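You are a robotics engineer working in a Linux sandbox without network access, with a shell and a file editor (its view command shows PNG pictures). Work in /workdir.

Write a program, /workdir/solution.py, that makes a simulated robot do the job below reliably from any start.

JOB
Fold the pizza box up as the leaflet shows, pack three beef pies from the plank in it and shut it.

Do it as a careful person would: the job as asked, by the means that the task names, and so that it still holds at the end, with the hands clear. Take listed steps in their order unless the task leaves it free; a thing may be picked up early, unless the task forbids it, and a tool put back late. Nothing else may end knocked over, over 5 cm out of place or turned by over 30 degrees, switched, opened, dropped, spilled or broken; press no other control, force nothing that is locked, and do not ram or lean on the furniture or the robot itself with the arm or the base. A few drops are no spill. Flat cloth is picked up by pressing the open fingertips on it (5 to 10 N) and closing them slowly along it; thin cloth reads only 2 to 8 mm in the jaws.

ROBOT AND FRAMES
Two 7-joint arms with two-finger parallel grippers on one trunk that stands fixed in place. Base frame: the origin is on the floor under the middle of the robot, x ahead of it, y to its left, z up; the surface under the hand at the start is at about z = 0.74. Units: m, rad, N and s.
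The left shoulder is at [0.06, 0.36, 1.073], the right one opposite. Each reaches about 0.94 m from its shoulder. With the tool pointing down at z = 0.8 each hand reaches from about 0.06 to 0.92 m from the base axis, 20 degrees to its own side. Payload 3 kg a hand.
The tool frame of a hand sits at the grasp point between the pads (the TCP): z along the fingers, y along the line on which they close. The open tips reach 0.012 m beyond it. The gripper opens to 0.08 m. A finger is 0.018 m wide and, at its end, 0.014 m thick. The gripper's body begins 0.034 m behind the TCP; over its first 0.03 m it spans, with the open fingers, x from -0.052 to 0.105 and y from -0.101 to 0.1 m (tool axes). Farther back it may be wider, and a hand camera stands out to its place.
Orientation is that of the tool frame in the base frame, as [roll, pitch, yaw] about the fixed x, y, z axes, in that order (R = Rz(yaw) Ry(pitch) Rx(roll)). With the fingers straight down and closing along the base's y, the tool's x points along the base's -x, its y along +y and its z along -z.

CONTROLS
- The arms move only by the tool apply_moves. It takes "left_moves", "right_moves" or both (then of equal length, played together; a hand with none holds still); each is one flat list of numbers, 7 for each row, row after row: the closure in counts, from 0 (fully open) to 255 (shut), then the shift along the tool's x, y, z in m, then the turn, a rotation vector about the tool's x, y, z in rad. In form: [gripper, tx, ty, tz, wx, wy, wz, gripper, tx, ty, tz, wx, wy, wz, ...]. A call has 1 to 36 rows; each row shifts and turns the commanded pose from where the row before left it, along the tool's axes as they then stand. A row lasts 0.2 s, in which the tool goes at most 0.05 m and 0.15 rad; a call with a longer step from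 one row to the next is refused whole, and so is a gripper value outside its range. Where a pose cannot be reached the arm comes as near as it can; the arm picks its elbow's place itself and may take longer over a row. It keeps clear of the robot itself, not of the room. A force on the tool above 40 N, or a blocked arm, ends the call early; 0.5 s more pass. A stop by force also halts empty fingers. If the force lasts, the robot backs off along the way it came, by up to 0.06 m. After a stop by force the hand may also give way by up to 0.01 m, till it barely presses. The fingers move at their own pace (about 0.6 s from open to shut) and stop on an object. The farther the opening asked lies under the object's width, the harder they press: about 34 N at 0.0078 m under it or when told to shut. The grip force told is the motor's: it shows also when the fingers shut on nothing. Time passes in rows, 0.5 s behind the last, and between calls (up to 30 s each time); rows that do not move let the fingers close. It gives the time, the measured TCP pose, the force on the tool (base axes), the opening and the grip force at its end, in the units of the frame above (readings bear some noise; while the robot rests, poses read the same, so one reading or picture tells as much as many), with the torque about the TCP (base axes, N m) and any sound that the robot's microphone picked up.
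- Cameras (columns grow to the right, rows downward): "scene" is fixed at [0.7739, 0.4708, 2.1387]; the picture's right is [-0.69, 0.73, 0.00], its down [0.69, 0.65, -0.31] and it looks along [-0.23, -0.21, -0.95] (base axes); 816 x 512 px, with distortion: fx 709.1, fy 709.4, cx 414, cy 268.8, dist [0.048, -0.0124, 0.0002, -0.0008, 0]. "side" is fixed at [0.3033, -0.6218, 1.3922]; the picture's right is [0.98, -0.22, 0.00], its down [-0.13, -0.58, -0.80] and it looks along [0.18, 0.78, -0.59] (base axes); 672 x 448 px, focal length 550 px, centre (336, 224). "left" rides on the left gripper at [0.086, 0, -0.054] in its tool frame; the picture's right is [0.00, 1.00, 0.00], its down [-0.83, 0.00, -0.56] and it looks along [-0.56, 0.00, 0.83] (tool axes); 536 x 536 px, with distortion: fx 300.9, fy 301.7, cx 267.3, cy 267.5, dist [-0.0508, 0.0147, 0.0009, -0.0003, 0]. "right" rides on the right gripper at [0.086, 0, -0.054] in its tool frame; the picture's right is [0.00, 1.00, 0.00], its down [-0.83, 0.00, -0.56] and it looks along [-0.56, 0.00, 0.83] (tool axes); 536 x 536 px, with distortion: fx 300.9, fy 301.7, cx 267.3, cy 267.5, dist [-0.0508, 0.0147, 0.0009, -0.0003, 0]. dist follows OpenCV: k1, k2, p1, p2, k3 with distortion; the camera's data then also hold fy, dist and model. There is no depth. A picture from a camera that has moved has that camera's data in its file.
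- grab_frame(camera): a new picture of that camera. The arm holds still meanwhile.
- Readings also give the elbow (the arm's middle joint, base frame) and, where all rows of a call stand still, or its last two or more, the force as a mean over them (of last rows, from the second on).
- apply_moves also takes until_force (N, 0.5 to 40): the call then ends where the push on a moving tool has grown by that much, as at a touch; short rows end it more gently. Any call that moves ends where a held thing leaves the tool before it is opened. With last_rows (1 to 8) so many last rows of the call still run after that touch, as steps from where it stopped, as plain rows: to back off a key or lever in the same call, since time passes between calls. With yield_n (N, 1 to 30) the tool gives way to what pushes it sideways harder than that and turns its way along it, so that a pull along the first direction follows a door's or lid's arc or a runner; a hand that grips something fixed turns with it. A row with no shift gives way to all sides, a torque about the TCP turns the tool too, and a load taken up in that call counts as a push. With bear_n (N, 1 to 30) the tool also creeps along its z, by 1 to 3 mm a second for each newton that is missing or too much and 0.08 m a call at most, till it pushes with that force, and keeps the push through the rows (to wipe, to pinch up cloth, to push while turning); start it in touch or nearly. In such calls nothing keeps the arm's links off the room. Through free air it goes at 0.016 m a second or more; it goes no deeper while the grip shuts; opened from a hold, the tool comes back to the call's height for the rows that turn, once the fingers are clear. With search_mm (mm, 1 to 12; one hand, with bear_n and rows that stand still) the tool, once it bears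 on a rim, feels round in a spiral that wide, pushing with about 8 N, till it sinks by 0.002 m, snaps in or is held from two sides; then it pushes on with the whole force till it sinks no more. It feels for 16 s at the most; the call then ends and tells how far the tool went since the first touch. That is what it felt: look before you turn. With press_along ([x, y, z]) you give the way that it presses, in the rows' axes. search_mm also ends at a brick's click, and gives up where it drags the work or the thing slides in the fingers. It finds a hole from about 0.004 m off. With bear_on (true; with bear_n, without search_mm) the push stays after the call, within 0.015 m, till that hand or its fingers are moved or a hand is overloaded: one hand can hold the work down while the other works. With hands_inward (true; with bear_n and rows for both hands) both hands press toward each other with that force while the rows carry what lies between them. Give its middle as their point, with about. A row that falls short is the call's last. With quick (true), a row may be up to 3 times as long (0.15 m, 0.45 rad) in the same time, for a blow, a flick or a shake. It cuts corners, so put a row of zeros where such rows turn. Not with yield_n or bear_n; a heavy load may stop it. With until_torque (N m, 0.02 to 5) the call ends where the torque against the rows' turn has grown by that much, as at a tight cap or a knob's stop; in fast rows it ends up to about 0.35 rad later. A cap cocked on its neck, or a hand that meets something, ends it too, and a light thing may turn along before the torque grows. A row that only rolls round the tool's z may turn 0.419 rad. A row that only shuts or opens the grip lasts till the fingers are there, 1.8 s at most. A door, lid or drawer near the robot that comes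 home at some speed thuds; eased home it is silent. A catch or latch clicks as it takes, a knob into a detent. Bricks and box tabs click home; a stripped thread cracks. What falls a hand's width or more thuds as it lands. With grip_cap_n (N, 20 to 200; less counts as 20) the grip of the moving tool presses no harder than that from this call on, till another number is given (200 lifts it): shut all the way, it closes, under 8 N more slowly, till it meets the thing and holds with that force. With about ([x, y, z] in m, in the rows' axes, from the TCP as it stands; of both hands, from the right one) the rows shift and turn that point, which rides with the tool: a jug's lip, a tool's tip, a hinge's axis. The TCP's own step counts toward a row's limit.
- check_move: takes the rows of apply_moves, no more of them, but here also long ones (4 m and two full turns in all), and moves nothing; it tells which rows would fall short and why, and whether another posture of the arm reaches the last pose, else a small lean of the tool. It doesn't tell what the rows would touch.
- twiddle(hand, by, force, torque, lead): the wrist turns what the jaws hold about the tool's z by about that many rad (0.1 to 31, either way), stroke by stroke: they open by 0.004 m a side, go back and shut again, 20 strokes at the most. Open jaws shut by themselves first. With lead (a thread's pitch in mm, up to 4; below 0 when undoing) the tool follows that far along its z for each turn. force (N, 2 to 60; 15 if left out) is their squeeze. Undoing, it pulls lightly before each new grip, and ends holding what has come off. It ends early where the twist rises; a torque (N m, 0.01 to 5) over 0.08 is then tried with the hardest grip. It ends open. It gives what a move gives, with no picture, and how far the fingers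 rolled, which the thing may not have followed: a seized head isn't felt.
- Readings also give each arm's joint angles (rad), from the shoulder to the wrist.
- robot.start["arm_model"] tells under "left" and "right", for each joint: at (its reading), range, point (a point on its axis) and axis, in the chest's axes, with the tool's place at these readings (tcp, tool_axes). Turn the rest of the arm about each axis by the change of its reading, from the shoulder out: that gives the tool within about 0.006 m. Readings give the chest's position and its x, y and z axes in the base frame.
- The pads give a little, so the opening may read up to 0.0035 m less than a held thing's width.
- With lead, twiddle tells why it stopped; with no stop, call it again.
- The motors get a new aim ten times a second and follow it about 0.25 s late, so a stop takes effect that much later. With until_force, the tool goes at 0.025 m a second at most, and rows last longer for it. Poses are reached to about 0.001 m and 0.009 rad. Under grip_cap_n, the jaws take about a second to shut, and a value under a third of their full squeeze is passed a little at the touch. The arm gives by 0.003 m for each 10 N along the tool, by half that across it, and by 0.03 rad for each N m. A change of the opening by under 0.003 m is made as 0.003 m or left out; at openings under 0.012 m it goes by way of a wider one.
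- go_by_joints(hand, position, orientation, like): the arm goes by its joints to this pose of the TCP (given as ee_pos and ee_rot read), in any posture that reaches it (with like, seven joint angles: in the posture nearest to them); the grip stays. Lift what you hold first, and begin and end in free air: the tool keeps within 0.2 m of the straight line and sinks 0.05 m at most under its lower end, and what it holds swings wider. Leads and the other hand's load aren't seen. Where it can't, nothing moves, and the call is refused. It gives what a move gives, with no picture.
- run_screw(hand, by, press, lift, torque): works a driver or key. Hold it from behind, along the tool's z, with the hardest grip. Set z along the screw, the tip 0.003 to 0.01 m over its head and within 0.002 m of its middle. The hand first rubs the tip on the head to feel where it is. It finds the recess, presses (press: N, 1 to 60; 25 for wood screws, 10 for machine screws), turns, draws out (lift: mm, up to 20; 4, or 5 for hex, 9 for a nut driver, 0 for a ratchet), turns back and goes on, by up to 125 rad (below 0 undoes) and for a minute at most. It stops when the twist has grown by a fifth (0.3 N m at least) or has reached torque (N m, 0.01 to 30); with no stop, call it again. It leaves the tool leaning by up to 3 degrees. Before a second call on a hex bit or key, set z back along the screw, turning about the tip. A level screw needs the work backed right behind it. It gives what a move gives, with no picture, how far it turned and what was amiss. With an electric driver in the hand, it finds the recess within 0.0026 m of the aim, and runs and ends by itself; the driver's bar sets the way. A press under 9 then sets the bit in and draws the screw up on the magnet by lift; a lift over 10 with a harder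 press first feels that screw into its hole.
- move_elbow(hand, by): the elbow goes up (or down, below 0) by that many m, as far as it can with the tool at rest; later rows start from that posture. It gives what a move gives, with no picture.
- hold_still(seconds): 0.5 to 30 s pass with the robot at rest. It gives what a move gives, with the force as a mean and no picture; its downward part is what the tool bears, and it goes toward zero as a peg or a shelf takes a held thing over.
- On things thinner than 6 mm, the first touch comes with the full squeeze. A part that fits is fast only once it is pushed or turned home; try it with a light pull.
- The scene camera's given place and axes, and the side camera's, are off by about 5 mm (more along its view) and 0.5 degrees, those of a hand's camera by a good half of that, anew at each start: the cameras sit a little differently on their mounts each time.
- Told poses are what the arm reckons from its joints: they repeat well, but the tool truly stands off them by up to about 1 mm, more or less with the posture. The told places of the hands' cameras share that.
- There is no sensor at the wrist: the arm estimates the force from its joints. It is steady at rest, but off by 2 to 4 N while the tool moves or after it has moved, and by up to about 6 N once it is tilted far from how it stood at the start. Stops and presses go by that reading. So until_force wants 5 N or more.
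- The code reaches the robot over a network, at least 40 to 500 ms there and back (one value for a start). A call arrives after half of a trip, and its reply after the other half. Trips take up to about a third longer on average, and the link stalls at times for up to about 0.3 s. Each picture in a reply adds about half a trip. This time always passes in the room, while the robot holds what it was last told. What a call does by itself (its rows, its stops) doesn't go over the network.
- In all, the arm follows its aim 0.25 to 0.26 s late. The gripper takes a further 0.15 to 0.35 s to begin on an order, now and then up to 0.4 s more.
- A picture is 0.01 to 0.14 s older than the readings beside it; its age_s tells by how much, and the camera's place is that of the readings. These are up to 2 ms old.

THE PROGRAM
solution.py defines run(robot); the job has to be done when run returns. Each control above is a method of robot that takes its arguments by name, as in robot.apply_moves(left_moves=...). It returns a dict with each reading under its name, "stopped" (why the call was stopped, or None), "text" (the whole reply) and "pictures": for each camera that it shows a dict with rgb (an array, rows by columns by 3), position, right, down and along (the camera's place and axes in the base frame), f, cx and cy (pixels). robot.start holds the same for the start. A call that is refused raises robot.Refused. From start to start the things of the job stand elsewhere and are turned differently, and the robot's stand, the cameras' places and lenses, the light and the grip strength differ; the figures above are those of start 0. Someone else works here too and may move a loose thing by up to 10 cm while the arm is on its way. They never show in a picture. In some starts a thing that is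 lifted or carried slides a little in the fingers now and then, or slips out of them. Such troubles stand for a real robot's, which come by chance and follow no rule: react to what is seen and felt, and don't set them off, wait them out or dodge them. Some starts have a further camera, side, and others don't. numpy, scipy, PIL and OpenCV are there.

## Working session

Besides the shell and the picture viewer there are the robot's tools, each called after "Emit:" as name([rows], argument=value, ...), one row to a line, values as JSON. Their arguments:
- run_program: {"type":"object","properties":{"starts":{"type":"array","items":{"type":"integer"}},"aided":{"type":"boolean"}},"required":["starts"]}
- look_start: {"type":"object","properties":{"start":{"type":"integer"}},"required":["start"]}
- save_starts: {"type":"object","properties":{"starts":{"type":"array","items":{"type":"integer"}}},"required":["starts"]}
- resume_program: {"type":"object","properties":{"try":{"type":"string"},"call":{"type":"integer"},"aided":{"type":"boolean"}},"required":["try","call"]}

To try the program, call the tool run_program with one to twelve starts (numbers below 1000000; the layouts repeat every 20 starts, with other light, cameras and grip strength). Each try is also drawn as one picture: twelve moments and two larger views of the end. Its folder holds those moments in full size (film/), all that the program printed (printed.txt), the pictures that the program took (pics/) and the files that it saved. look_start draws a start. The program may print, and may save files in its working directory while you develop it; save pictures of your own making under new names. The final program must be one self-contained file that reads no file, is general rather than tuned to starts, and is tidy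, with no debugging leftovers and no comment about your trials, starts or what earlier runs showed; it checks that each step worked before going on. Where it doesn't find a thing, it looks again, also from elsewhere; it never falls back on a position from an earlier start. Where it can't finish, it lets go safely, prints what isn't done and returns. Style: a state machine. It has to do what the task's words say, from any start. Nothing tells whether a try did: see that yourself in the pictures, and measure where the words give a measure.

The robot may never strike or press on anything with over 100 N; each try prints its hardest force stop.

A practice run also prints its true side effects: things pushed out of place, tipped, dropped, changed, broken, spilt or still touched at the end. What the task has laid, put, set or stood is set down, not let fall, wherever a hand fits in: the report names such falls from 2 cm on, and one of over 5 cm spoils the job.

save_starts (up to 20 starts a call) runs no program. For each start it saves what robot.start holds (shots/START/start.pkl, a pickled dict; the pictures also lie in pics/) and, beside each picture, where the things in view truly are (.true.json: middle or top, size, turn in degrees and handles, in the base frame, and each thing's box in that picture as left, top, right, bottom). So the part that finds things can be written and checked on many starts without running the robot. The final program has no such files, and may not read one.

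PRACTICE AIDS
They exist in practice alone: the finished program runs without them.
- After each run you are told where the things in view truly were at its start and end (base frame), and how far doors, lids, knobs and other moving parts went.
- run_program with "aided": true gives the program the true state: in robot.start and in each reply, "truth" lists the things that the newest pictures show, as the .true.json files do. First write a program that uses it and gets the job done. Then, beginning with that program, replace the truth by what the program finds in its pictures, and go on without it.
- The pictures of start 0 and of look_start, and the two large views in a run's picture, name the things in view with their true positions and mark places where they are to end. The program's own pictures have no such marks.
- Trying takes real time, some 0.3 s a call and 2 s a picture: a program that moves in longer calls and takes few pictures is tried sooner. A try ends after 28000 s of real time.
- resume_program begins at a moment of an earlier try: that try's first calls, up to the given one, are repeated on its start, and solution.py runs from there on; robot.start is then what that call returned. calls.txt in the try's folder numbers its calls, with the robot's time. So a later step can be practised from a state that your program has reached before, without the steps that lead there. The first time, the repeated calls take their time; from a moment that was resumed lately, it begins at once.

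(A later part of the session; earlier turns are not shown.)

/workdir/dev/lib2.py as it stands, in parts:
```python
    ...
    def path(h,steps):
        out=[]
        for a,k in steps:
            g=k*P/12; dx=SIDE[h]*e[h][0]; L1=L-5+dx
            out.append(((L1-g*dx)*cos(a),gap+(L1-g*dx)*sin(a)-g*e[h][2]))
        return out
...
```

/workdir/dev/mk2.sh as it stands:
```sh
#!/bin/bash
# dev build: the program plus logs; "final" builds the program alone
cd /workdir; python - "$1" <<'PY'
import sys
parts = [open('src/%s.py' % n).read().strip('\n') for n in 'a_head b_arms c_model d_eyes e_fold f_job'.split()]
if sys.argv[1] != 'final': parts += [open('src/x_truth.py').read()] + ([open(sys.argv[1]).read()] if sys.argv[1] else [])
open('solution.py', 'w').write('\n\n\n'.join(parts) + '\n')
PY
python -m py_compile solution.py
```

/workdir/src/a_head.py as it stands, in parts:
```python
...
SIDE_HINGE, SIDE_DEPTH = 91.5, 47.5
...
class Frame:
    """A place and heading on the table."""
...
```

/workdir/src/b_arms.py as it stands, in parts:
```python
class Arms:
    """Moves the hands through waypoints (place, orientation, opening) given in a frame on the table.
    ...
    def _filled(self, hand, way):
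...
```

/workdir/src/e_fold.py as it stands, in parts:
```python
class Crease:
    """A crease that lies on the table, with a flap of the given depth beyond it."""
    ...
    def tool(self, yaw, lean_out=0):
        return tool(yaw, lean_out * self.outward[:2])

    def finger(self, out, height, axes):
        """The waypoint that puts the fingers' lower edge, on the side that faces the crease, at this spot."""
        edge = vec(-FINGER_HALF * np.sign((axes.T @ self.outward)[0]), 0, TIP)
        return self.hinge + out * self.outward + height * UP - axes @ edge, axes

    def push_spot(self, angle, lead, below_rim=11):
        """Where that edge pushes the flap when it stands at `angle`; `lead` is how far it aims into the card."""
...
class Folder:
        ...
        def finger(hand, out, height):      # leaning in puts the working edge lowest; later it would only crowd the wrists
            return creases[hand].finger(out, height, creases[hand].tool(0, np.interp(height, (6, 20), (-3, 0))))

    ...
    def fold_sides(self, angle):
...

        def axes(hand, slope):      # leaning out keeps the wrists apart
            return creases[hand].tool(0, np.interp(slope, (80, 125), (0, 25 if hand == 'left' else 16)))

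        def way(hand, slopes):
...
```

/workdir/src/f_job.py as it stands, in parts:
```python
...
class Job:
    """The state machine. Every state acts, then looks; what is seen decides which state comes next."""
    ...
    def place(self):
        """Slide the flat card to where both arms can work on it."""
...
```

```bash
cd /workdir && diff <(sed -n '/def fold_side/,/def line_up/p' dev/final_v2.py) /dev/null | head -90; cat src/x_truth.py
```

```text
1,41d0
<     def fold_sides(self, angle):
<         """Bend both side walls far over at once; pushing at the same height, the hands back each other."""
<         arms, top, sign = self.arms, self.WALL_BEND, {'left': 1, 'right': -1}
<         creases = {hand: Crease((s * SIDE_HINGE, 0), (s, 0), SIDE_DEPTH) for hand, s in sign.items()}
<         leans = {hand: partial(self.over_wall, crease) for hand, crease in creases.items()}
<         stands = {hand: angle[SIDE[s] + ' side'] for hand, s in sign.items()}
<         self.line_up(sign, 0)
<         if min(stands.values()) < FLAT:
<             self.buckle(creases, 11.7, 40)
<             stands = dict.fromkeys(HANDS, 14)
<         midway = max(55, max(stands.values()) + 25)
<         arms.fly({hand: crease.finger(SIDE_DEPTH + 7, crease.push_spot(stands[hand], 0)[1], tool(0)) + (40,)
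<                   for hand, crease in creases.items()})
<         arms.move({hand: self.bend_way(crease, stands[hand], midway, 3, leans[hand], 7) for hand, crease in creases.items()})
<         if sum(arms.give(hand) @ crease.outward for hand, crease in creases.items()) < 1.5:
<             raise Trouble('a wall has not come up')
<         arms.move({hand: [crease.finger(*crease.push_spot(a, 3), leans[hand](a))
<                           for a in np.linspace(midway, top, int((top - midway) / 6) + 2)[1:]]
<                    for hand, crease in creases.items()})
<         arms.wait(7)
<         arms.fly({hand: self.release_way(crease, top, leans[hand]) for hand, crease in creases.items()})
<         self.fall_out()
< 
<     def fold_side(self, side, start):
<         """Bend one side wall far over, while the other hand backs the card at the foot of the wall that stands."""
<         arms, top, (hand, backer) = self.arms, self.WALL_BEND, HANDS[::side]
<         crease, other = (Crease((s * SIDE_HINGE, 0), (s, 0), SIDE_DEPTH) for s in (side, -side))
<         lean = partial(self.over_wall, crease)
< 
<         def foot(out):
<             return other.finger(out, 9, other.tool(0, 12)) + (40,)
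< 
<         self.line_up({'left': 1, 'right': -1}, 0)
<         arms.fly({hand: crease.finger(SIDE_DEPTH + 7, crease.push_spot(start, 0)[1], tool(0)) + (40,), backer: foot(45)})
<         arms.move({backer: foot(-1)}, step=8)
<         arms.move({hand: self.bend_way(crease, start, top, 3, lean)}, step=6)
<         arms.wait(7)
<         arms.fly({hand: self.release_way(crease, top, lean), backer: [foot(-1), foot(3), foot(8), foot(30)]})
<         self.fall_out()
< 
<     def line_up(self, sign, v, height=120):
# ---------------- development only: perception from the truth, logs and data
import pickle
np.set_printoptions(precision=1, suppress=True, linewidth=200)
_LOG = open('log.txt', 'w')
def log(*a): print(*a, file=_LOG, flush=True)
NAMES = {'left side':'far side','right side':'near side','left front ear':'far front ear','right front ear':'near front ear','left back ear':'far back ear','right back ear':'near back ear','front wall':'front','wall top':'top','inner wall':'inner','back wall':'back','lid':'lid','left lid wing':'far wing','right lid wing':'near wing','lid flap':'flap'}
SHORT = {'far side':'fS','near side':'nS','far front ear':'fFe','near front ear':'nFe','far back ear':'fBe','near back ear':'nBe','far wing':'fW','near wing':'nW'}
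def show(angle, prev=None): return ' '.join('%s=%.0f'%(SHORT.get(k,k),v) for k,v in angle.items() if abs(v-(prev or {}).get(k,0))>1.5)
class TBox:
    def __init__(s, frame, angle): s.frame, s.angle = frame, dict(angle)
_ANG = {}
def true_state(things, old=None):
    T = {t['name'].replace('pizza box ',''): t for t in things}
    angle = dict(old.angle) if old else {k: 0.0 for k in NAMES.values()}
    angle.update(_ANG); angle.update({NAMES[k]: t['now'] for k, t in T.items() if k in NAMES})
    _ANG.update(angle)
    if 'pizza box' not in T: return TBox(old.frame if old else None, angle)
    t = T['pizza box']; th = (t['yaw']+360) % 360-180; A = [(0,0)]; P = [t['centre'][:2]]
    ref = {'left side':(91.5,0),'right side':(-91.5,0),'back wall':(0,-96.5),'front wall':(0,96.5)}
    if abs(angle['back']) < 1:
        ref['lid'] = (0,-144.8)
        if abs(angle['lid']) < 1: ref.update({'left lid wing':(87.1,-236.3),'right lid wing':(-87.1,-236.3),'lid flap':(0,-328)})
    for k, q in ref.items():
        if k in T: A.append(q); P.append(T[k]['pivot'][:2])
    A = np.array(A,float); P = np.array(P)*1000
    if len(A) > 3:
        a = A-A.mean(0); p = P-P.mean(0); th = np.degrees(np.arctan2((a[:,0]*p[:,1]-a[:,1]*p[:,0]).sum(), (a*p).sum()))
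    return TBox(Frame(*(P.mean(0)-turn((0,0,th))[:2,:2]@A.mean(0)), th), angle)
def true_pies(things):
    out = []
    for t in things:
        if t['name'] == 'beef pie' and all(np.linalg.norm(vec(*t['centre'])*1000-p) > 10 for p in out): out.append(vec(*t['centre'])*1000)
    return out
DATA = []; _NOW = [0]
_Eyes = Eyes; _STEP = ['']
class Eyes(_Eyes):
    n = 0; state = None
    def picture(s, hand):
        r = s.robot.grab_frame(camera=hand); p = r['pictures'][hand]; v = View(hand, p, s.mounts[hand])
        v.raw = dict({k: x for k, x in p.items() if k != 'rgb'}, truth=r.get('truth', []), name=hand, n=s.n); s.n += 1
        return v
    def note(s, tag, views, box, **more):
        things = [t for v in views for t in v.raw['truth']]; old = getattr(s, 'seen', None); line = '%-13s t=%.0f '%(tag, _NOW[0])
        line += 'box %.0f %.0f %.1f '%tuple(box.state[:3])+show(box.angle, old and old.angle) if box else 'NOT SEEN'
        d = dict(tag=tag, views=[v.raw for v in views], seen=box and box.state, mounts={h: m.copy() for h, m in s.mounts.items()}, **more)
        if things:
            st = s.state = true_state(things, s.state)
            if st.frame: d.update(pose=(*st.frame.origin[:2], st.frame.heading), angle=dict(st.angle), pies=true_pies(things))
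            if box and st.frame:
                e = box.state[:3]-d['pose']; bad = ['%s=%.0f'%(SHORT.get(k,k), a) for k, a in st.angle.items() if abs(a-box.angle[k]) > (2 if k == 'lid' else 9 if 'ear' in k else 5.5)]
                if bad or np.abs(e*(1,1,3)).max() > 2.2: line += ' !TRUE %s '%e+' '.join(bad)
        s.seen = box or old; DATA.append(d); pickle.dump(DATA, open('data.pkl', 'wb')); log(line)
    def track(s, box, views, usual, fixed):
        new = _Eyes.track(s, box, views, usual, fixed); s.note(_STEP[0], views, new, before=box.state, usual=usual, fixed=fixed); return new
    def calibrate(s, box, views):
        new = _Eyes.calibrate(s, box, views); s.note('calib', views, new); return new
    def search(s, shape, views):
        new = _Eyes.search(s, shape, views)
        if new is None or _NOW[0] > 15: s.note('search', views, new, before=shape.state)
        return new
    def pies(s, views, known):
        out = _Eyes.pies(views, known); T = true_pies([t for v in views for t in v.raw['truth']])
        if _STEP[0] in ('pack', 'find_pies'): print('   pies', *[p.round(0) for p in out], 'true', *T, file=_TRACE)
        return out
_untwist0 = Arms.untwist
def _untwist(s, hand):
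    t, q = s.reply['time'], s.reply[hand+'_joint angles'][2]; _untwist0(s, hand)
    if s.reply['time'] > t: print('   untwist', hand, '%.1f -> %.1f in %.1f s'%(q, s.reply[hand+'_joint angles'][2], s.reply['time']-t), s.reply['stopped'], file=_TRACE)
Arms.untwist = _untwist
_swing0 = Arms.swing
def _swing(s, hand, *a):
    _swing0(s, hand, *a); _trace(s, [hand], 'swing ')
Arms.swing = _swing
_attempt = Job.attempt
def _att(s, state, action):
    _STEP[0] = state; return _attempt(s, state, action)
Job.attempt = _att
def _swivel(s, h):
    d = s.measured(h)[0][:2]-SHOULDER[h]; e = 1000*vec(*s.reply[h+'_elbow'][:2])-SHOULDER[h]
    return (d[0]*e[1]-d[1]*e[0])/np.linalg.norm(d)
_TRACE = open('trace.txt', 'w'); _take0 = Arms._take; _play0 = Arms._play
def _trace(s, hands, mark=''):
    import sys
    _NOW[0] = s.reply['time']; f = sys._getframe(1); names = []
    while f: names.append(f.f_code.co_name); f = f.f_back
    who = '/'.join([n for n in names if n not in ('_trace','_play','move','fly','run','<module>','_run_code','_run_module_code','run_path','_run_module_as_main','<genexpr>')][:2])
    ang = {NAMES[k]: t['now'] for t in s.reply.get('truth', []) for k in [t['name'].replace('pizza box ','')] if k in NAMES}
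    _ANG.update(ang); prev = getattr(s, '_ang', {}); ch = show(ang, prev); s._ang = {**prev, **{k: v for k, v in ang.items() if abs(v-prev.get(k,0)) > 1.5}}
    line = '%s%.0f %s '%(mark, s.reply['time'], who)+' '.join('%s%s e%s F%s w%.1f g%.0f'%(h[0], s.place(h).round(0), s.give(h), (s.frame.axes.T@vec(*s.reply[h+'_contact_force'])).round(0), s.width(h), s.grip_force(h)) for h in hands)+' elb %.0f %.0f y%.0f q3 %.1f %.1f '%(_swivel(s,'left'), _swivel(s,'right'), 1000*s.reply['left_elbow'][1], s.reply['left_joint angles'][2], s.reply['right_joint angles'][2])+ch
    line = line.replace('. ',' ').replace('.]',']').replace('[ ','[').replace('[ ','[').replace('  ',' ').replace('  ',' ')
    print(line, file=_TRACE, flush=True); return line
def _play(s, chains):
    try: _play0(s, chains)
    except Trouble:
        log(_trace(s, chains, 'STOP ')); log('   ', (s.reply['stopped'] or '')[:110], *_extra(s)); raise
    _trace(s, chains)
    if _extra(s): log('  NOTE t=%.0f'%s.reply['time'], *_extra(s))
def _extra(s): return [l[:200] for l in s.reply['text'].split('\n') if l.strip() and not l.startswith(('left_','right_','time','chest','stop','hardest')) and 'joints allow' not in l]
Arms._play = _play
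_let_go0 = Job.let_go
def _let_go(s):
    import sys
    log('  TROUBLE', str(sys.exc_info()[1])[:80]); _let_go0(s); s._troubles = getattr(s, '_troubles', 0)+1
    if s._troubles >= MAX_TROUBLES: raise SystemExit
Job.let_go = _let_go
MAX_TROUBLES = 5
_run0 = run
def run(robot):
    try: _run0(robot)
    except SystemExit: pass
```

```bash
cd /workdir && grep -n -A4 "def over_wall" dev/final_v2.py; grep -n WALL_BEND dev/final_v2.py | head -2; cat > /tmp/e1.py <<'EOF'
MAX_TROUBLES = 1
EOF
dev/mk2.sh /tmp/e1.py
```

```text
724:    def over_wall(crease, angle):
725-        """The hand leans out as a side wall goes over, which keeps the wrists apart."""
726-        return crease.tool(0, np.interp(angle, (80, 125), (0, 25 if crease.outward[0] > 0 else 16)))
727-
728-    def fold_sides(self, angle):
599:    WALL_BEND = 136     # from so far over, a side wall springs back to nearly upright
730:        arms, top, sign = self.arms, self.WALL_BEND, {'left': 1, 'right': -1}
```

Emit:
run_program(starts=[250,251], aided=true)

```text
start 250: the program ran to its end; ended at 133 s after 66 calls; force stops 0; side effects: none; picture: runs/148_start250/film.png
truly, at the start (base frame, m): pizza box middle [0.606, 0.196, 0.741], turned 171.0 degrees; beef pie middle [0.679, 0.505, 0.766], turned -94.0 degrees; pizza box inside top [0.606, 0.195, 0.743], turned 171.0 degrees; beef pie middle [0.581, 0.499, 0.766], turned -54.0 degrees; beef pie middle [0.484, 0.518, 0.766], turned -14.0 degrees; pizza box back wall middle [0.588, 0.077, 0.741], turned to -0.0 degrees (shut 90.0, open 0.0); pizza box right back ear middle [0.474, 0.095, 0.741], turned to 0.0 degrees (shut 90.0, open 0.0); pizza box right side middle [0.492, 0.214, 0.741], turned to 0.0 degrees (shut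 90.0, open 0.0); pizza box lid middle [0.57, -0.037, 0.741], turned to 0.0 degrees (shut 90.0, open 0.0); pizza box right lid wing middle [0.465, -0.024, 0.741], turned to 0.0 degrees (shut 90.0, open 0.0); pizza box left back ear middle [0.702, 0.06, 0.741], turned to 0.0 degrees (shut 90.0, open 0.0); pizza box left side middle [0.72, 0.179, 0.741], turned to 0.0 degrees (shut 90.0, open 0.0); pizza box left lid wing middle [0.674, -0.057, 0.741], turned to 0.0 degrees (shut 90.0, open 0.0); pizza box front wall middle [0.624, 0.316, 0.741], turned to -0.0 degrees (shut 90.0, open 0.0); pizza box right front ear middle [0.511, 0.335, 0.741], turned to -0.0 degrees (shut 90.0, open 0.0); pizza box lid flap middle [0.553, -0.147, 0.741], turned to 0.0 degrees (shut 90.0, open 0.0)
truly, at the end (base frame, m): pizza box middle [0.496, -0.02, 0.741], turned 180.0 degrees; beef pie middle [0.679, 0.505, 0.766], turned -94.0 degrees; pizza box inside top [0.496, -0.022, 0.743], turned 180.0 degrees; beef pie middle [0.581, 0.499, 0.766], turned -54.0 degrees; beef pie middle [0.484, 0.518, 0.766], turned -14.0 degrees; pizza box left front ear middle [0.609, 0.102, 0.752], turned to 0.3 degrees (shut 90.0, open 0.0); pizza box right back ear middle [0.384, -0.14, 0.754], turned to 0.2 degrees (shut 90.0, open 0.0); pizza box front wall middle [0.496, 0.101, 0.742], turned to 0.1 degrees (shut 90.0, open 0.0); pizza box wall top middle [0.496, 0.128, 0.742], turned to 0.0 degrees (shut 90.0, open 0.0); pizza box back wall middle [0.496, -0.141, 0.741], turned to -0.0 degrees (shut 90.0, open 0.0); pizza box inner wall middle [0.496, 0.155, 0.742], turned to 0.0 degrees (shut 90.0, open 0.0); pizza box right lid wing middle [0.39, -0.259, 0.742], turned to 0.0 degrees (shut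 90.0, open 0.0); pizza box right side middle [0.384, -0.02, 0.754], turned to 31.9 degrees (shut 90.0, open 0.0); pizza box left side middle [0.609, -0.02, 0.752], turned to 26.0 degrees (shut 90.0, open 0.0); pizza box lid middle [0.495, -0.256, 0.741], turned to 0.0 degrees (shut 90.0, open 0.0); pizza box right front ear middle [0.384, 0.103, 0.754], turned to 0.0 degrees (shut 90.0, open 0.0)
truly, parts that move: pizza box back wall turns from 90 (shut) to 0 (open) degrees: -0 at the start, -0.7 to -0 on the way, -0 at the end; pizza box right back ear turns from 90 (shut) to 0 (open) degrees: 0 at the start, 0 to 0.2 on the way, 0.2 at the end; pizza box right side turns from 90 (shut) to 0 (open) degrees: 0 at the start, 0 to 66.6 on the way, 31.9 at the end; pizza box lid turns from 90 (shut) to 0 (open) degrees: 0 at the start, 0 to 0.3 on the way, 0 at the end; pizza box right lid wing turns from 90 (shut) to 0 (open) degrees: 0 at the start, 0 to 0 on the way, 0 at the end; pizza box left back ear turns from 90 (shut) to 0 (open) degrees: 0 at the start, 0 to 0.2 on the way, 0.2 at the end; pizza box left side turns from 90 (shut) to 0 (open) degrees: 0 at the start, 0 to 52.6 on the way, 26 at the end; pizza box left lid wing turns from 90 (shut) to 0 (open) degrees: 0 at the start, 0 to 0 on the way, -0 at the end
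While folding the side walls: out of reach

start 251: the program ran to its end; ended at 122 s after 73 calls; force stops 0; side effects: none; picture: runs/148_start251/film.png
truly, at the start (base frame, m): pizza box middle [0.67, 0.062, 0.741], turned 142.0 degrees; beef pie middle [0.676, 0.449, 0.766], turned -50.0 degrees; pizza box inside top [0.669, 0.061, 0.743], turned 142.0 degrees; beef pie middle [0.578, 0.461, 0.766], turned -10.0 degrees; beef pie middle [0.774, 0.46, 0.766], turned -90.0 degrees; pizza box back wall middle [0.597, -0.033, 0.741], turned to -0.0 degrees (shut 90.0, open 0.0); plank middle [0.676, 0.455, 0.746], turned 90.0 degrees; pizza box right back ear middle [0.506, 0.038, 0.741], turned to 0.0 degrees (shut 90.0, open 0.0); pizza box left back ear middle [0.688, -0.103, 0.741], turned to 0.0 degrees (shut 90.0, open 0.0); pizza box right side middle [0.579, 0.133, 0.741], turned to 0.0 degrees (shut 90.0, open 0.0); pizza box lid middle [0.526, -0.124, 0.741], turned to 0.0 degrees (shut 90.0, open 0.0); pizza box left side middle [0.762, -0.008, 0.741], turned to 0.0 degrees (shut 90.0, open 0.0); pizza box right lid wing middle [0.44, -0.062, 0.741], turned to 0.0 degrees (shut 90.0, open 0.0); pizza box left lid wing middle [0.608, -0.192, 0.741], turned to 0.0 degrees (shut 90.0, open 0.0); pizza box front wall middle [0.744, 0.158, 0.741], turned to -0.0 degrees (shut 90.0, open 0.0); pizza box wall top middle [0.761, 0.18, 0.741], turned to -0.0 degrees (shut 90.0, open 0.0)
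truly, at the end (base frame, m): pizza box middle [0.556, -0.019, 0.742], turned -180.0 degrees; beef pie middle [0.676, 0.449, 0.766], turned -50.0 degrees; pizza box inside top [0.556, -0.021, 0.743], turned -180.0 degrees; beef pie middle [0.578, 0.461, 0.766], turned -10.0 degrees; beef pie middle [0.774, 0.46, 0.766], turned -90.0 degrees; pizza box left front ear middle [0.669, 0.104, 0.752], turned to -0.1 degrees (shut 90.0, open 0.0); pizza box right back ear middle [0.443, -0.14, 0.752], turned to 0.0 degrees (shut 90.0, open 0.0); pizza box front wall middle [0.555, 0.102, 0.742], turned to -0.1 degrees (shut 90.0, open 0.0); pizza box wall top middle [0.555, 0.129, 0.742], turned to -0.0 degrees (shut 90.0, open 0.0); pizza box back wall middle [0.556, -0.14, 0.741], turned to 0.0 degrees (shut 90.0, open 0.0); pizza box inner wall middle [0.555, 0.156, 0.742], turned to -0.0 degrees (shut 90.0, open 0.0); pizza box right lid wing middle [0.451, -0.259, 0.742], turned to 0.0 degrees (shut 90.0, open 0.0); pizza box left side middle [0.669, -0.018, 0.752], turned to 25.0 degrees (shut 90.0, open 0.0); pizza box right side middle [0.443, -0.019, 0.752], turned to 26.3 degrees (shut 90.0, open 0.0); pizza box lid middle [0.557, -0.255, 0.741], turned to 0.0 degrees (shut 90.0, open 0.0); pizza box right front ear middle [0.443, 0.103, 0.753], turned to 1.0 degrees (shut 90.0, open 0.0)
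truly, parts that move: pizza box back wall turns from 90 (shut) to 0 (open) degrees: -0 at the start, -0.7 to -0 on the way, 0 at the end; pizza box right back ear turns from 90 (shut) to 0 (open) degrees: 0 at the start, 0 to 0 on the way, 0 at the end; pizza box left back ear turns from 90 (shut) to 0 (open) degrees: 0 at the start, 0 to 0 on the way, 0 at the end; pizza box right side turns from 90 (shut) to 0 (open) degrees: 0 at the start, 0 to 57.9 on the way, 26.3 at the end; pizza box lid turns from 90 (shut) to 0 (open) degrees: 0 at the start, 0 to 0.4 on the way, 0 at the end; pizza box left side turns from 90 (shut) to 0 (open) degrees: 0 at the start, 0 to 52.6 on the way, 25 at the end; pizza box right lid wing turns from 90 (shut) to 0 (open) degrees: 0 at the start, 0 to 0 on the way, 0 at the end; pizza box left lid wing turns from 90 (shut) to 0 (open) degrees: 0 at the start, 0 to 0 on the way, 0 at the end
While folding the side walls: out of reach
```

```bash
cd /workdir && for r in 250 251; do tail -4 runs/148_start$r/log.txt | cut -c1-700; tail -9 runs/148_start$r/trace.txt | cut -c1-260; tail -18 runs/148_start$r/calls.txt | tr '\n' ';'; echo; done
```

```text
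place         t=108 box 495 -19 -0.3 
STOP 129 fold_sides/sides r[-118 1 47] e[0 0 0] F[-8 1 4] w39.8 g0 elb -1 -29 y201 q3 -0.0 0.2 nS=67
     right hand out of reach, approached as far as the arm can: row 5 (row 5: the arm would meet the other arm; short by 0.005 m and 0.0 rad)
  TROUBLE out of reach
115 feel_table/buckle l[152 0 15] e[-0.5 0.3 -0.7] F[0 0 0] w40.0 g0 r[-152 -1 16] e[0.5 -1.1 0.5] F[1 -1 0] w39.8 g0 elb -7 -40 y192 q3 -0.0 0.2 
118 feel_table/buckle l[153 -0 13] e[0.2 -0.1 2.7] F[-3 0 5] w39.8 g0 r[-153 1 10] e[-0.6 0.5 -0.5] F[-0 -1 2] w39.8 g0 elb -6 -41 y192 q3 -0.0 0.2 
120 buckle/fold_sides l[147 1 18] e[5 1.1 2.6] F[13 -1 -1] w40.3 g0 r[-148 0 15] e[-5.4 0.5 -2 ] F[-12 1 -1] w40.0 g0 elb -7 -42 y193 q3 -0.0 0.2 
124 buckle/fold_sides l[156 -0 25] e[0 -0 0.6] F[-1 2 1] w40.0 g0 r[-156 1 24] e[-0.2 0.5 -0.2] F[2 1 -0] w39.8 g0 elb -5 -35 y195 q3 -0.0 0.2 fS=12 nS=12
125 fold_sides/sides l[155 0 16] e[-0.3 0.1 0.5] F[-1 0 1] w40.0 g0 r[-155 1 15] e[-0.3 0.7 -0.4] F[1 -0 -0] w39.8 g0 elb -1 -29 y196 q3 -0.0 0.1 
127 fold_sides/sides l[133 1 44] e[4.9 1 4.4] F[9 2 4] w40.0 g0 r[-132 0 40] e[-4.3 0.4 0.8] F[-11 0 4] w39.8 g0 elb -2 -30 y200 q3 -0.0 0.2 fS=52 nS=46
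STOP 129 fold_sides/sides r[-118 1 47] e[0 0 0] F[-8 1 4] w39.8 g0 elb -1 -29 y201 q3 -0.0 0.2 nS=67
130 back_out/let_go l[144 0 28] e[3.3 0.4 3.3] F[6 0 3] w40.0 g0 r[-131 -1 37] e[0.5 -0.6 0.1] F[-4 1 4] w39.8 g0 elb -1 -28 y198 q3 -0.0 0.2 nS=50 fS=29
133 fall_out/let_go l[73 130 136] e[-3.3 -0.1 -3.7] F[1 0 1] w40.0 g0 r[-75 -131 139] e[1.1 -0.5 -0.8] F[1 -1 -2] w39.8 g0 elb -2 0 y277 q3 -0.0 0.1 nS=32 fS=26
49 97.0 s apply_moves;50 98.8 s apply_moves;51 103.6 s apply_moves;52 103.9 s grab_frame;53 104.4 s grab_frame;54 108.1 s apply_moves;55 108.4 s grab_frame;56 108.9 s grab_frame;57 113.0 s apply_moves;58 115.1 s apply_moves;59 117.5 s apply_moves;60 119.8 s apply_moves;61 123.6 s apply_moves;62 124.8 s apply_moves;63 127.1 s apply_moves;64 128.9 s apply_moves;65 130.5 s apply_moves;66 133.1 s apply_moves;
place         t=101 box 554 -19 0.1 flap=1 nFe=1
STOP 118 fold_sides/sides r[-124 -0 45] e[0 0 0] F[-10 -1 5] w40.0 g0 elb 5 -31 y207 q3 0.0 0.2 nS=58
     right hand out of reach, approached as far as the arm can: row 3 (row 3: the arm would meet the other arm; short by 0.003 m and 0.0 rad)
  TROUBLE out of reach
106 feel_table/buckle l[152 0 15] e[-0.1 0.1 -0.8] F[0 1 -0] w40.0 g0 r[-152 -0 16] e[0.7 -0.5 0.8] F[-0 -1 0] w40.0 g0 elb 2 -42 y202 q3 0.0 0.2 
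109 feel_table/buckle l[152 -0 13] e[-0 -0.1 3 ] F[-2 2 6] w40.2 g1 r[-152 1 9] e[0.2 0.5 -0.7] F[1 -1 1] w40.0 g0 elb 0 -42 y201 q3 0.0 0.2 
111 buckle/fold_sides l[148 1 19] e[5.2 1 2.8] F[14 -0 -1] w40.0 g0 r[-147 0 15] e[-4.7 0.3 -2.3] F[-12 -1 -2] w39.8 g0 elb 0 -44 y202 q3 0.0 0.2 
114 buckle/fold_sides l[156 -1 25] e[-0 -0.7 0.5] F[1 -0 1] w40.0 g0 r[-155 0 24] e[0.4 0 0.2] F[1 -1 0] w40.0 g0 elb 3 -37 y204 q3 0.0 0.2 nS=15 fS=14
115 fold_sides/sides l[155 -0 16] e[-0.2 -0.3 0.6] F[1 1 2] w40.0 g0 r[-155 1 15] e[-0.3 0.8 -0.4] F[-1 -0 0] w40.0 g0 elb 4 -32 y204 q3 0.0 0.1 
117 fold_sides/sides l[132 1 43] e[4.3 1.1 3.1] F[9 1 4] w40.0 g0 r[-131 -0 40] e[-2.8 -0.1 0.7] F[-11 0 2] w40.0 g0 elb 5 -32 y207 q3 0.0 0.2 fS=52 nS=48
STOP 118 fold_sides/sides r[-124 -0 45] e[0 0 0] F[-10 -1 5] w40.0 g0 elb 5 -31 y207 q3 0.0 0.2 nS=58
120 back_out/let_go l[144 0 28] e[3.3 0.5 3.5] F[7 0 4] w40.0 g0 r[-135 0 33] e[0.2 0.2 0 ] F[-8 0 5] w40.0 g0 elb 5 -32 y205 q3 0.0 0.2 nS=41 fS=30
122 fall_out/let_go l[72 130 135] e[-3.7 -0.4 -5 ] F[2 0 1] w40.0 g0 r[-74 -132 138] e[2 -2.2 -1.7] F[-1 -0 -2] w40.0 g0 elb 4 -8 y277 q3 0.0 0.2 fS=25 nS=26
56 89.8 s apply_moves;57 91.3 s apply_moves;58 97.8 s apply_moves;59 97.8 s grab_frame;60 97.9 s grab_frame;61 101.1 s apply_moves;62 101.1 s grab_frame;63 101.2 s grab_frame;64 104.7 s apply_moves;65 106.5 s apply_moves;66 108.6 s apply_moves;67 110.6 s apply_moves;68 114.3 s apply_moves;69 115.1 s apply_moves;70 117.0 s apply_moves;71 118.2 s apply_moves;72 119.5 s apply_moves;73 121.7 s apply_moves;
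```

```bash
cd /workdir && cat > /tmp/e2.py <<'EOF'
def run(robot):
    import sys
    arms = Arms(robot); x = 1000*(robot.start['left_ee_pos'][0]+robot.start['right_ee_pos'][0])/2
    arms.frame = Frame(x, 1000*robot.start['left_ee_pos'][1], 0)
    print('x', x, arms.place('left'), arms.place('right'), robot.start['left_elbow'], robot.start['right_elbow'])
    sign = {'left': 1, 'right': -1}
    creases = {hand: Crease((s * SIDE_HINGE, 0), (s, 0), SIDE_DEPTH) for hand, s in sign.items()}
    def rows(hand, pts):
        chain = [arms.aim[hand]+(40,)] + arms._filled(hand, pts)
        return [float(value) for (p0, r0, _), (p1, r1, opening) in zip(chain, chain[1:])
                for value in (round(255 * (1 - opening / 80)), *(r0.T @ (p1 - p0) / 1000), *Rotation.from_matrix(r0.T @ r1).as_rotvec())]
    def pt(hand, a, lo, hi, top):
        c = creases[hand]; return c.finger(*c.push_spot(a, 3), c.tool(0, np.interp(a, (lo, hi), (0, top))))
    def check(name, **w):
        r = robot.check_move(**{h+'_moves': rows(h, p) for h, p in w.items()})
        print(name, '::', ' | '.join(l for l in r['text'].splitlines() if not l.startswith(('left_','right_','time','chest')))[:330])
    A = np.arange(131, 52, -6)[::-1]; n = len(A)
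    check('old one hand', right=[pt('right', a, 80, 125, 16) for a in A])
    check('old + still left', right=[pt('right', a, 80, 125, 16) for a in A], left=[(None,)]*n)
    check('both old', right=[pt('right', a, 80, 125, 16) for a in A], left=[pt('left', a, 80, 125, 25) for a in A])
    for lo, top in ((52, 16), (45, 16), (35, 18), (25, 20)):
        check('right lean from %d to %d'%(lo, top), right=[pt('right', a, lo, 125, top) for a in A])
    for lean in (5, 10, 15, 20):
        c = creases['left']
        check('left lean %d'%lean, left=[c.finger(*c.push_spot(52, 3), c.tool(0, lean))]*n, right=[pt('right', a, 80, 125, 16) for a in A])
EOF
dev/mk2.sh /tmp/e2.py
```

```text
(no output)
```

Emit:
resume_program(try="148_start251", call=70)

```text
start 251: the program ran to its end; ended at 118 s after 11 calls; force stops 0; side effects: pz box right side is still touched; pz box left side is still touched; picture: runs/149_start251/film.png
truly, at the start (base frame, m): pizza box middle [0.67, 0.062, 0.741], turned 142.0 degrees; beef pie middle [0.676, 0.449, 0.766], turned -50.0 degrees; pizza box inside top [0.669, 0.061, 0.743], turned 142.0 degrees; beef pie middle [0.578, 0.461, 0.766], turned -10.0 degrees; beef pie middle [0.774, 0.46, 0.766], turned -90.0 degrees; pizza box back wall middle [0.597, -0.033, 0.741], turned to -0.0 degrees (shut 90.0, open 0.0); plank middle [0.676, 0.455, 0.746], turned 90.0 degrees; pizza box right back ear middle [0.506, 0.038, 0.741], turned to 0.0 degrees (shut 90.0, open 0.0); pizza box left back ear middle [0.688, -0.103, 0.741], turned to 0.0 degrees (shut 90.0, open 0.0); pizza box right side middle [0.579, 0.133, 0.741], turned to 0.0 degrees (shut 90.0, open 0.0); pizza box lid middle [0.526, -0.124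, 0.741], turned to 0.0 degrees (shut 90.0, open 0.0); pizza box left side middle [0.762, -0.008, 0.741], turned to 0.0 degrees (shut 90.0, open 0.0); pizza box right lid wing middle [0.44, -0.062, 0.741], turned to 0.0 degrees (shut 90.0, open 0.0); pizza box left lid wing middle [0.608, -0.192, 0.741], turned to 0.0 degrees (shut 90.0, open 0.0); pizza box front wall middle [0.744, 0.158, 0.741], turned to -0.0 degrees (shut 90.0, open 0.0); pizza box wall top middle [0.761, 0.18, 0.741], turned to -0.0 degrees (shut 90.0, open 0.0)
truly, at the end (base frame, m): pizza box middle [0.557, -0.018, 0.741], turned -180.0 degrees; beef pie middle [0.676, 0.449, 0.766], turned -50.0 degrees; pizza box inside top [0.557, -0.02, 0.743], turned -180.0 degrees; beef pie middle [0.578, 0.461, 0.766], turned -10.0 degrees; beef pie middle [0.774, 0.46, 0.766], turned -90.0 degrees; pizza box left side middle [0.663, -0.018, 0.761], turned to 52.4 degrees (shut 90.0, open 0.0); pizza box right side middle [0.449, -0.019, 0.76], turned to 48.6 degrees (shut 90.0, open 0.0); pizza box right back ear middle [0.45, -0.139, 0.759], turned to 0.0 degrees (shut 90.0, open 0.0); pizza box left back ear middle [0.663, -0.138, 0.76], turned to 0.0 degrees (shut 90.0, open 0.0); pizza box left front ear middle [0.662, 0.104, 0.761], turned to -0.0 degrees (shut 90.0, open 0.0); pizza box right front ear middle [0.449, 0.104, 0.76], turned to 1.1 degrees (shut 90.0, open 0.0); pizza box front wall middle [0.556, 0.102, 0.742], turned to 0.1 degrees (shut 90.0, open 0.0); pizza box back wall middle [0.557, -0.139, 0.741], turned to 0.0 degrees (shut 90.0, open 0.0); pizza box wall top middle [0.556, 0.13, 0.742], turned to -0.0 degrees (shut 90.0, open 0.0); pizza box inner wall middle [0.556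, 0.157, 0.742], turned to -0.0 degrees (shut 90.0, open 0.0); pizza box right lid wing middle [0.452, -0.258, 0.742], turned to 0.0 degrees (shut 90.0, open 0.0)
truly, parts that move: pizza box back wall turns from 90 (shut) to 0 (open) degrees: -0 at the start, -0.7 to -0 on the way, 0 at the end; pizza box right back ear turns from 90 (shut) to 0 (open) degrees: 0 at the start, 0 to 0 on the way, 0 at the end; pizza box left back ear turns from 90 (shut) to 0 (open) degrees: 0 at the start, 0 to 0 on the way, 0 at the end; pizza box right side turns from 90 (shut) to 0 (open) degrees: 0 at the start, 0 to 48.6 on the way, 48.6 at the end; pizza box lid turns from 90 (shut) to 0 (open) degrees: 0 at the start, 0 to 0.4 on the way, -0 at the end; pizza box left side turns from 90 (shut) to 0 (open) degrees: 0 at the start, 0 to 52.4 on the way, 52.4 at the end; pizza box right lid wing turns from 90 (shut) to 0 (open) degrees: 0 at the start, 0 to 0 on the way, 0 at the end; pizza box left lid wing turns from 90 (shut) to 0 (open) degrees: 0 at the start, 0 to 0 on the way, 0 at the end
x 555.0500000000001 [131.3   0.   42.9] [-131.4   -1.6   40.5] [0.3239, 0.207, 1.1899] [0.234, -0.241, 1.323]
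old one hand :: right hand would fall short: row 3, 4, 5, 6 (row 3: the arm would meet the other arm; short by 0.005 m and 0.0 rad; another posture of the arm reaches the last pose)
old + still left :: right hand would fall short: row 3, 4, 5, 6 (row 3: the arm would meet the other arm; short by 0.005 m and 0.0 rad; another posture of the arm reaches the last pose)
both old :: every row is in reach
right lean from 52 to 16 :: every row is in reach
right lean from 45 to 16 :: every row is in reach
right lean from 35 to 18 :: every row is in reach
right lean from 25 to 20 :: every row is in reach
left lean 5 :: right hand would fall short: row 5 (row 5: the arm would meet the other arm; short by 0.004 m and 0.0 rad; another posture of the arm reaches the last pose)
left lean 10 :: every row is in reach
left lean 15 :: every row is in reach
left lean 20 :: every row is in reach
```

```bash
cd /workdir && python - <<'EOF'
import sys; sys.path.insert(0,'dev'); from ed import *
sub(E, """        def axes(hand, slope):      # leaning out keeps the wrists apart
            return creases[hand].tool(0, np.interp(slope, (80, 125), (0, 25 if hand == 'left' else 16)))
""", """        leans = {'left': ((52, 125), (0, 25)), 'right': ((25, 125), (0, 16))}

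        def axes(hand, slope):      # leaning out keeps the wrists apart
            return creases[hand].tool(0, np.interp(slope, *leans[hand]))
""")
s = open(E).read().replace("for hand, s in sign.items()}\n\n        leans =", "for hand, s in sign.items()}\n        leans ="); open(E,'w').write(s)
EOF
sed -n '/def fold_sides/,/self.line_up/p' src/e_fold.py
cat > /tmp/e3.py <<'EOF'
_ns = Job.next_state
def _next(s):
    st = _ns(s)
    if st == 'back_ears': raise SystemExit
    return st
Job.next_state = _next
EOF
python dev/rs.py 148_start251 place /tmp/e3.py; awk '{print $1,$2,$4}' runs/147_start242/calls.txt | sed -n 60,135p | tr '\n' ';'
```

```text
    def fold_sides(self, angle):
        """Bend both side walls far over, the hands backing each other.

        An upright wall gives no backing and the card would slide off, so the walls pass upright one after the other.
        """
        arms, sign = self.arms, {'left': 1, 'right': -1}
        creases = {hand: Crease((s * SIDE_HINGE, 0), (s, 0), SIDE_DEPTH) for hand, s in sign.items()}
        stands = {hand: angle[SIDE[s] + ' side'] for hand, s in sign.items()}
        leans = {'left': ((52, 125), (0, 25)), 'right': ((25, 125), (0, 16))}

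        def axes(hand, slope):      # leaning out keeps the wrists apart
            return creases[hand].tool(0, np.interp(slope, *leans[hand]))

        def way(hand, slopes):
            leads = np.interp(slopes - stands[hand], (0, 14), (1, 3))
            return [creases[hand].finger(*creases[hand].push_spot(a, lead), axes(hand, a)) for a, lead in zip(slopes, leads)]

        self.line_up(sign, 0)
call 61 [554. -19.   0.   0.  -0.   0.  -0.   0.   1.   0.   2.  -1.  -1.   2.
   2.   1.  -2.]
60 123.0 apply_moves;61 124.0 apply_moves;62 126.2 apply_moves;63 129.9 apply_moves;64 133.7 apply_moves;65 141.6 hold_still;66 144.4 apply_moves;67 147.0 apply_moves;68 150.7 apply_moves;69 151.0 grab_frame;70 151.5 grab_frame;71 155.3 apply_moves;72 155.6 grab_frame;73 156.2 grab_frame;74 161.2 apply_moves;75 163.0 apply_moves;76 164.9 apply_moves;77 166.9 apply_moves;78 171.0 apply_moves;79 175.8 hold_still;80 179.0 apply_moves;81 181.2 apply_moves;82 185.3 apply_moves;83 190.1 hold_still;84 192.6 apply_moves;85 194.0 apply_moves;86 195.9 apply_moves;87 199.2 apply_moves;88 199.5 grab_frame;89 200.0 grab_frame;90 203.6 apply_moves;91 204.0 grab_frame;92 204.5 grab_frame;93 209.5 apply_moves;94 211.4 apply_moves;95 213.2 apply_moves;96 215.3 apply_moves;97 220.1 apply_moves;98 224.9 hold_still;99 227.3 apply_moves;100 229.7 apply_moves;101 232.7 apply_moves;102 234.6 apply_moves;103 236.5 apply_moves;104 238.4 apply_moves;105 243.6 apply_moves;106 243.9 grab_frame;107 244.5 grab_frame;108 248.9 apply_moves;109 249.2 grab_frame;110 249.7 grab_frame;111 254.9 apply_moves;112 256.8 apply_moves;113 258.6 apply_moves;114 260.8 apply_moves;115 264.8 apply_moves;116 269.6 hold_still;117 272.1 apply_moves;118 274.3 apply_moves;119 276.1 apply_moves;120 282.1 apply_moves;121 282.4 grab_frame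;122 283.0 grab_frame;123 286.6 apply_moves;124 287.7 move_elbow;125 288.1 grab_frame;126 288.6 grab_frame;127 291.9 go_by_joints;128 295.1 apply_moves;129 297.1 apply_moves;130 298.9 apply_moves;131 300.9 apply_moves;132 303.0 apply_moves;133 305.2 apply_moves;134 308.6 apply_moves;135 309.9 apply_moves;
```

View /workdir/runs/147_start242/film.png

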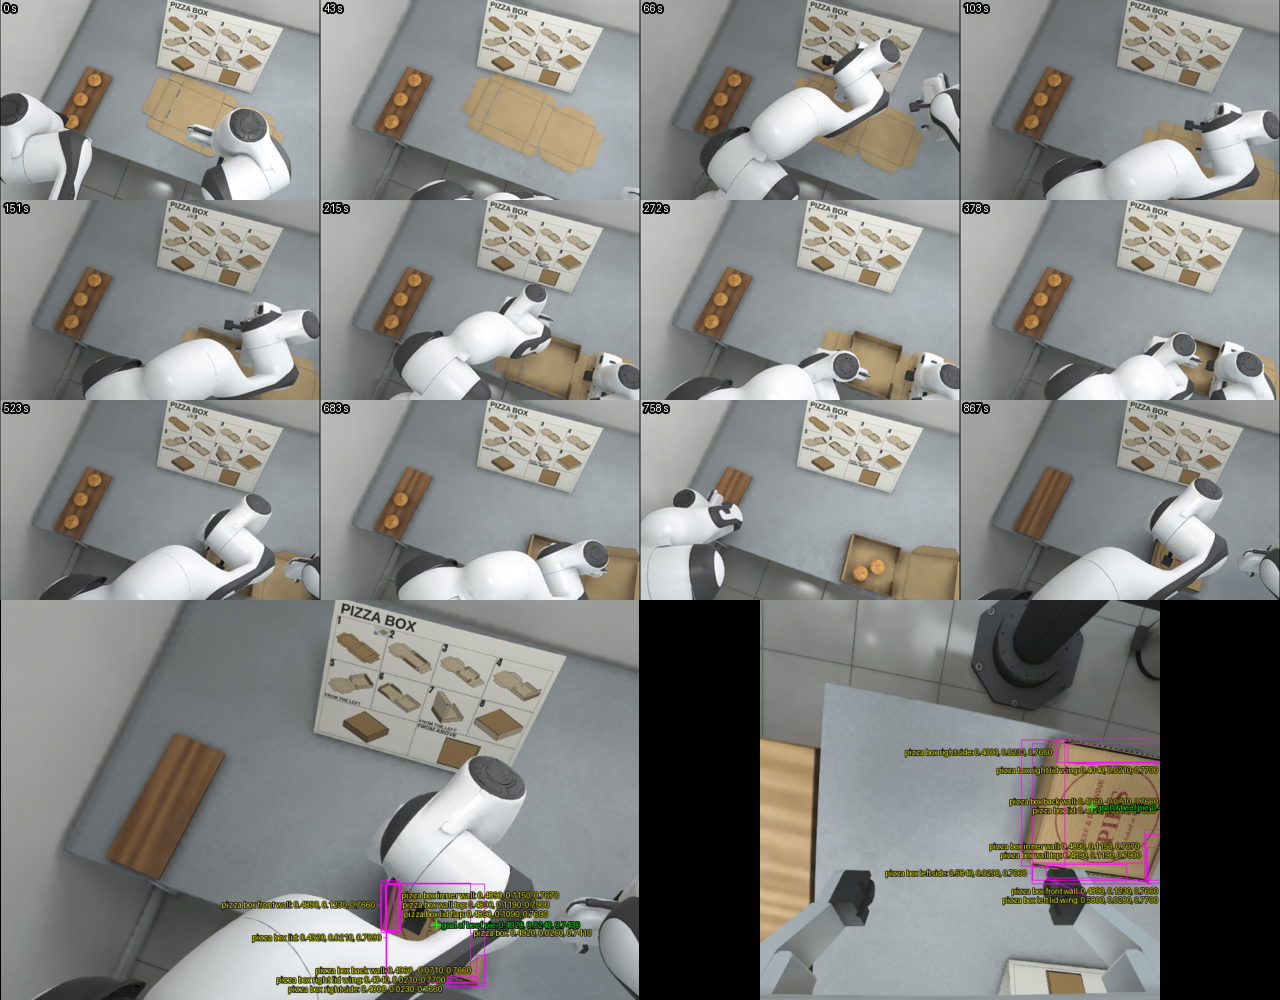

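Emit:
resume_program(try="148_start251", call=61, aided=true)

```text
start 251: the program ran to its end; ended at 149 s after 24 calls; force stops 0; side effects: none; picture: runs/150_start251/film.png
truly, at the start (base frame, m): pizza box middle [0.67, 0.062, 0.741], turned 142.0 degrees; beef pie middle [0.676, 0.449, 0.766], turned -50.0 degrees; pizza box inside top [0.669, 0.061, 0.743], turned 142.0 degrees; beef pie middle [0.578, 0.461, 0.766], turned -10.0 degrees; beef pie middle [0.774, 0.46, 0.766], turned -90.0 degrees; pizza box back wall middle [0.597, -0.033, 0.741], turned to -0.0 degrees (shut 90.0, open 0.0); plank middle [0.676, 0.455, 0.746], turned 90.0 degrees; pizza box right back ear middle [0.506, 0.038, 0.741], turned to 0.0 degrees (shut 90.0, open 0.0); pizza box left back ear middle [0.688, -0.103, 0.741], turned to 0.0 degrees (shut 90.0, open 0.0); pizza box right side middle [0.579, 0.133, 0.741], turned to 0.0 degrees (shut 90.0, open 0.0); pizza box lid middle [0.526, -0.124, 0.741], turned to 0.0 degrees (shut 90.0, open 0.0); pizza box left side middle [0.762, -0.008, 0.741], turned to 0.0 degrees (shut 90.0, open 0.0); pizza box right lid wing middle [0.44, -0.062, 0.741], turned to 0.0 degrees (shut 90.0, open 0.0); pizza box left lid wing middle [0.608, -0.192, 0.741], turned to 0.0 degrees (shut 90.0, open 0.0); pizza box front wall middle [0.744, 0.158, 0.741], turned to -0.0 degrees (shut 90.0, open 0.0); pizza box wall top middle [0.761, 0.18, 0.741], turned to -0.0 degrees (shut 90.0, open 0.0)
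truly, at the end (base frame, m): pizza box middle [0.552, -0.018, 0.741], turned 180.0 degrees; beef pie middle [0.676, 0.449, 0.766], turned -50.0 degrees; pizza box inside top [0.552, -0.02, 0.743], turned 180.0 degrees; beef pie middle [0.578, 0.461, 0.766], turned -10.0 degrees; beef pie middle [0.774, 0.46, 0.766], turned -90.0 degrees; pizza box lid middle [0.552, -0.254, 0.742], turned to -0.0 degrees (shut 90.0, open 0.0); pizza box front wall middle [0.552, 0.103, 0.742], turned to 0.0 degrees (shut 90.0, open 0.0); pizza box left front ear middle [0.648, 0.104, 0.765], turned to -1.1 degrees (shut 90.0, open 0.0); pizza box right front ear middle [0.456, 0.104, 0.765], turned to -1.2 degrees (shut 90.0, open 0.0); pizza box left side middle [0.647, -0.018, 0.765], turned to 80.4 degrees (shut 90.0, open 0.0); pizza box right side middle [0.456, -0.018, 0.765], turned to 80.5 degrees (shut 90.0, open 0.0); pizza box wall top middle [0.552, 0.13, 0.742], turned to -0.0 degrees (shut 90.0, open 0.0); pizza box left back ear middle [0.648, -0.138, 0.765], turned to -1.1 degrees (shut 90.0, open 0.0); pizza box back wall middle [0.552, -0.139, 0.742], turned to 0.0 degrees (shut 90.0, open 0.0); pizza box left lid wing middle [0.657, -0.258, 0.742], turned to 0.0 degrees (shut 90.0, open 0.0); pizza box right back ear middle [0.456, -0.138, 0.765], turned to -1.2 degrees (shut 90.0, open 0.0)
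truly, parts that move: pizza box back wall turns from 90 (shut) to 0 (open) degrees: -0 at the start, -0.7 to -0 on the way, 0 at the end; pizza box right back ear turns from 90 (shut) to 0 (open) degrees: 0 at the start, -2.6 to 0 on the way, -1.2 at the end; pizza box left back ear turns from 90 (shut) to 0 (open) degrees: 0 at the start, -3.7 to 0 on the way, -1.1 at the end; pizza box right side turns from 90 (shut) to 0 (open) degrees: 0 at the start, -0.1 to 136 on the way, 80.5 at the end; pizza box lid turns from 90 (shut) to 0 (open) degrees: 0 at the start, 0 to 0.4 on the way, -0 at the end; pizza box left side turns from 90 (shut) to 0 (open) degrees: 0 at the start, 0 to 137 on the way, 80.4 at the end; pizza box right lid wing turns from 90 (shut) to 0 (open) degrees: 0 at the start, 0 to 0.3 on the way, 0.3 at the end; pizza box left lid wing turns from 90 (shut) to 0 (open) degrees: 0 at the start, 0 to 0 on the way, 0 at the end
```

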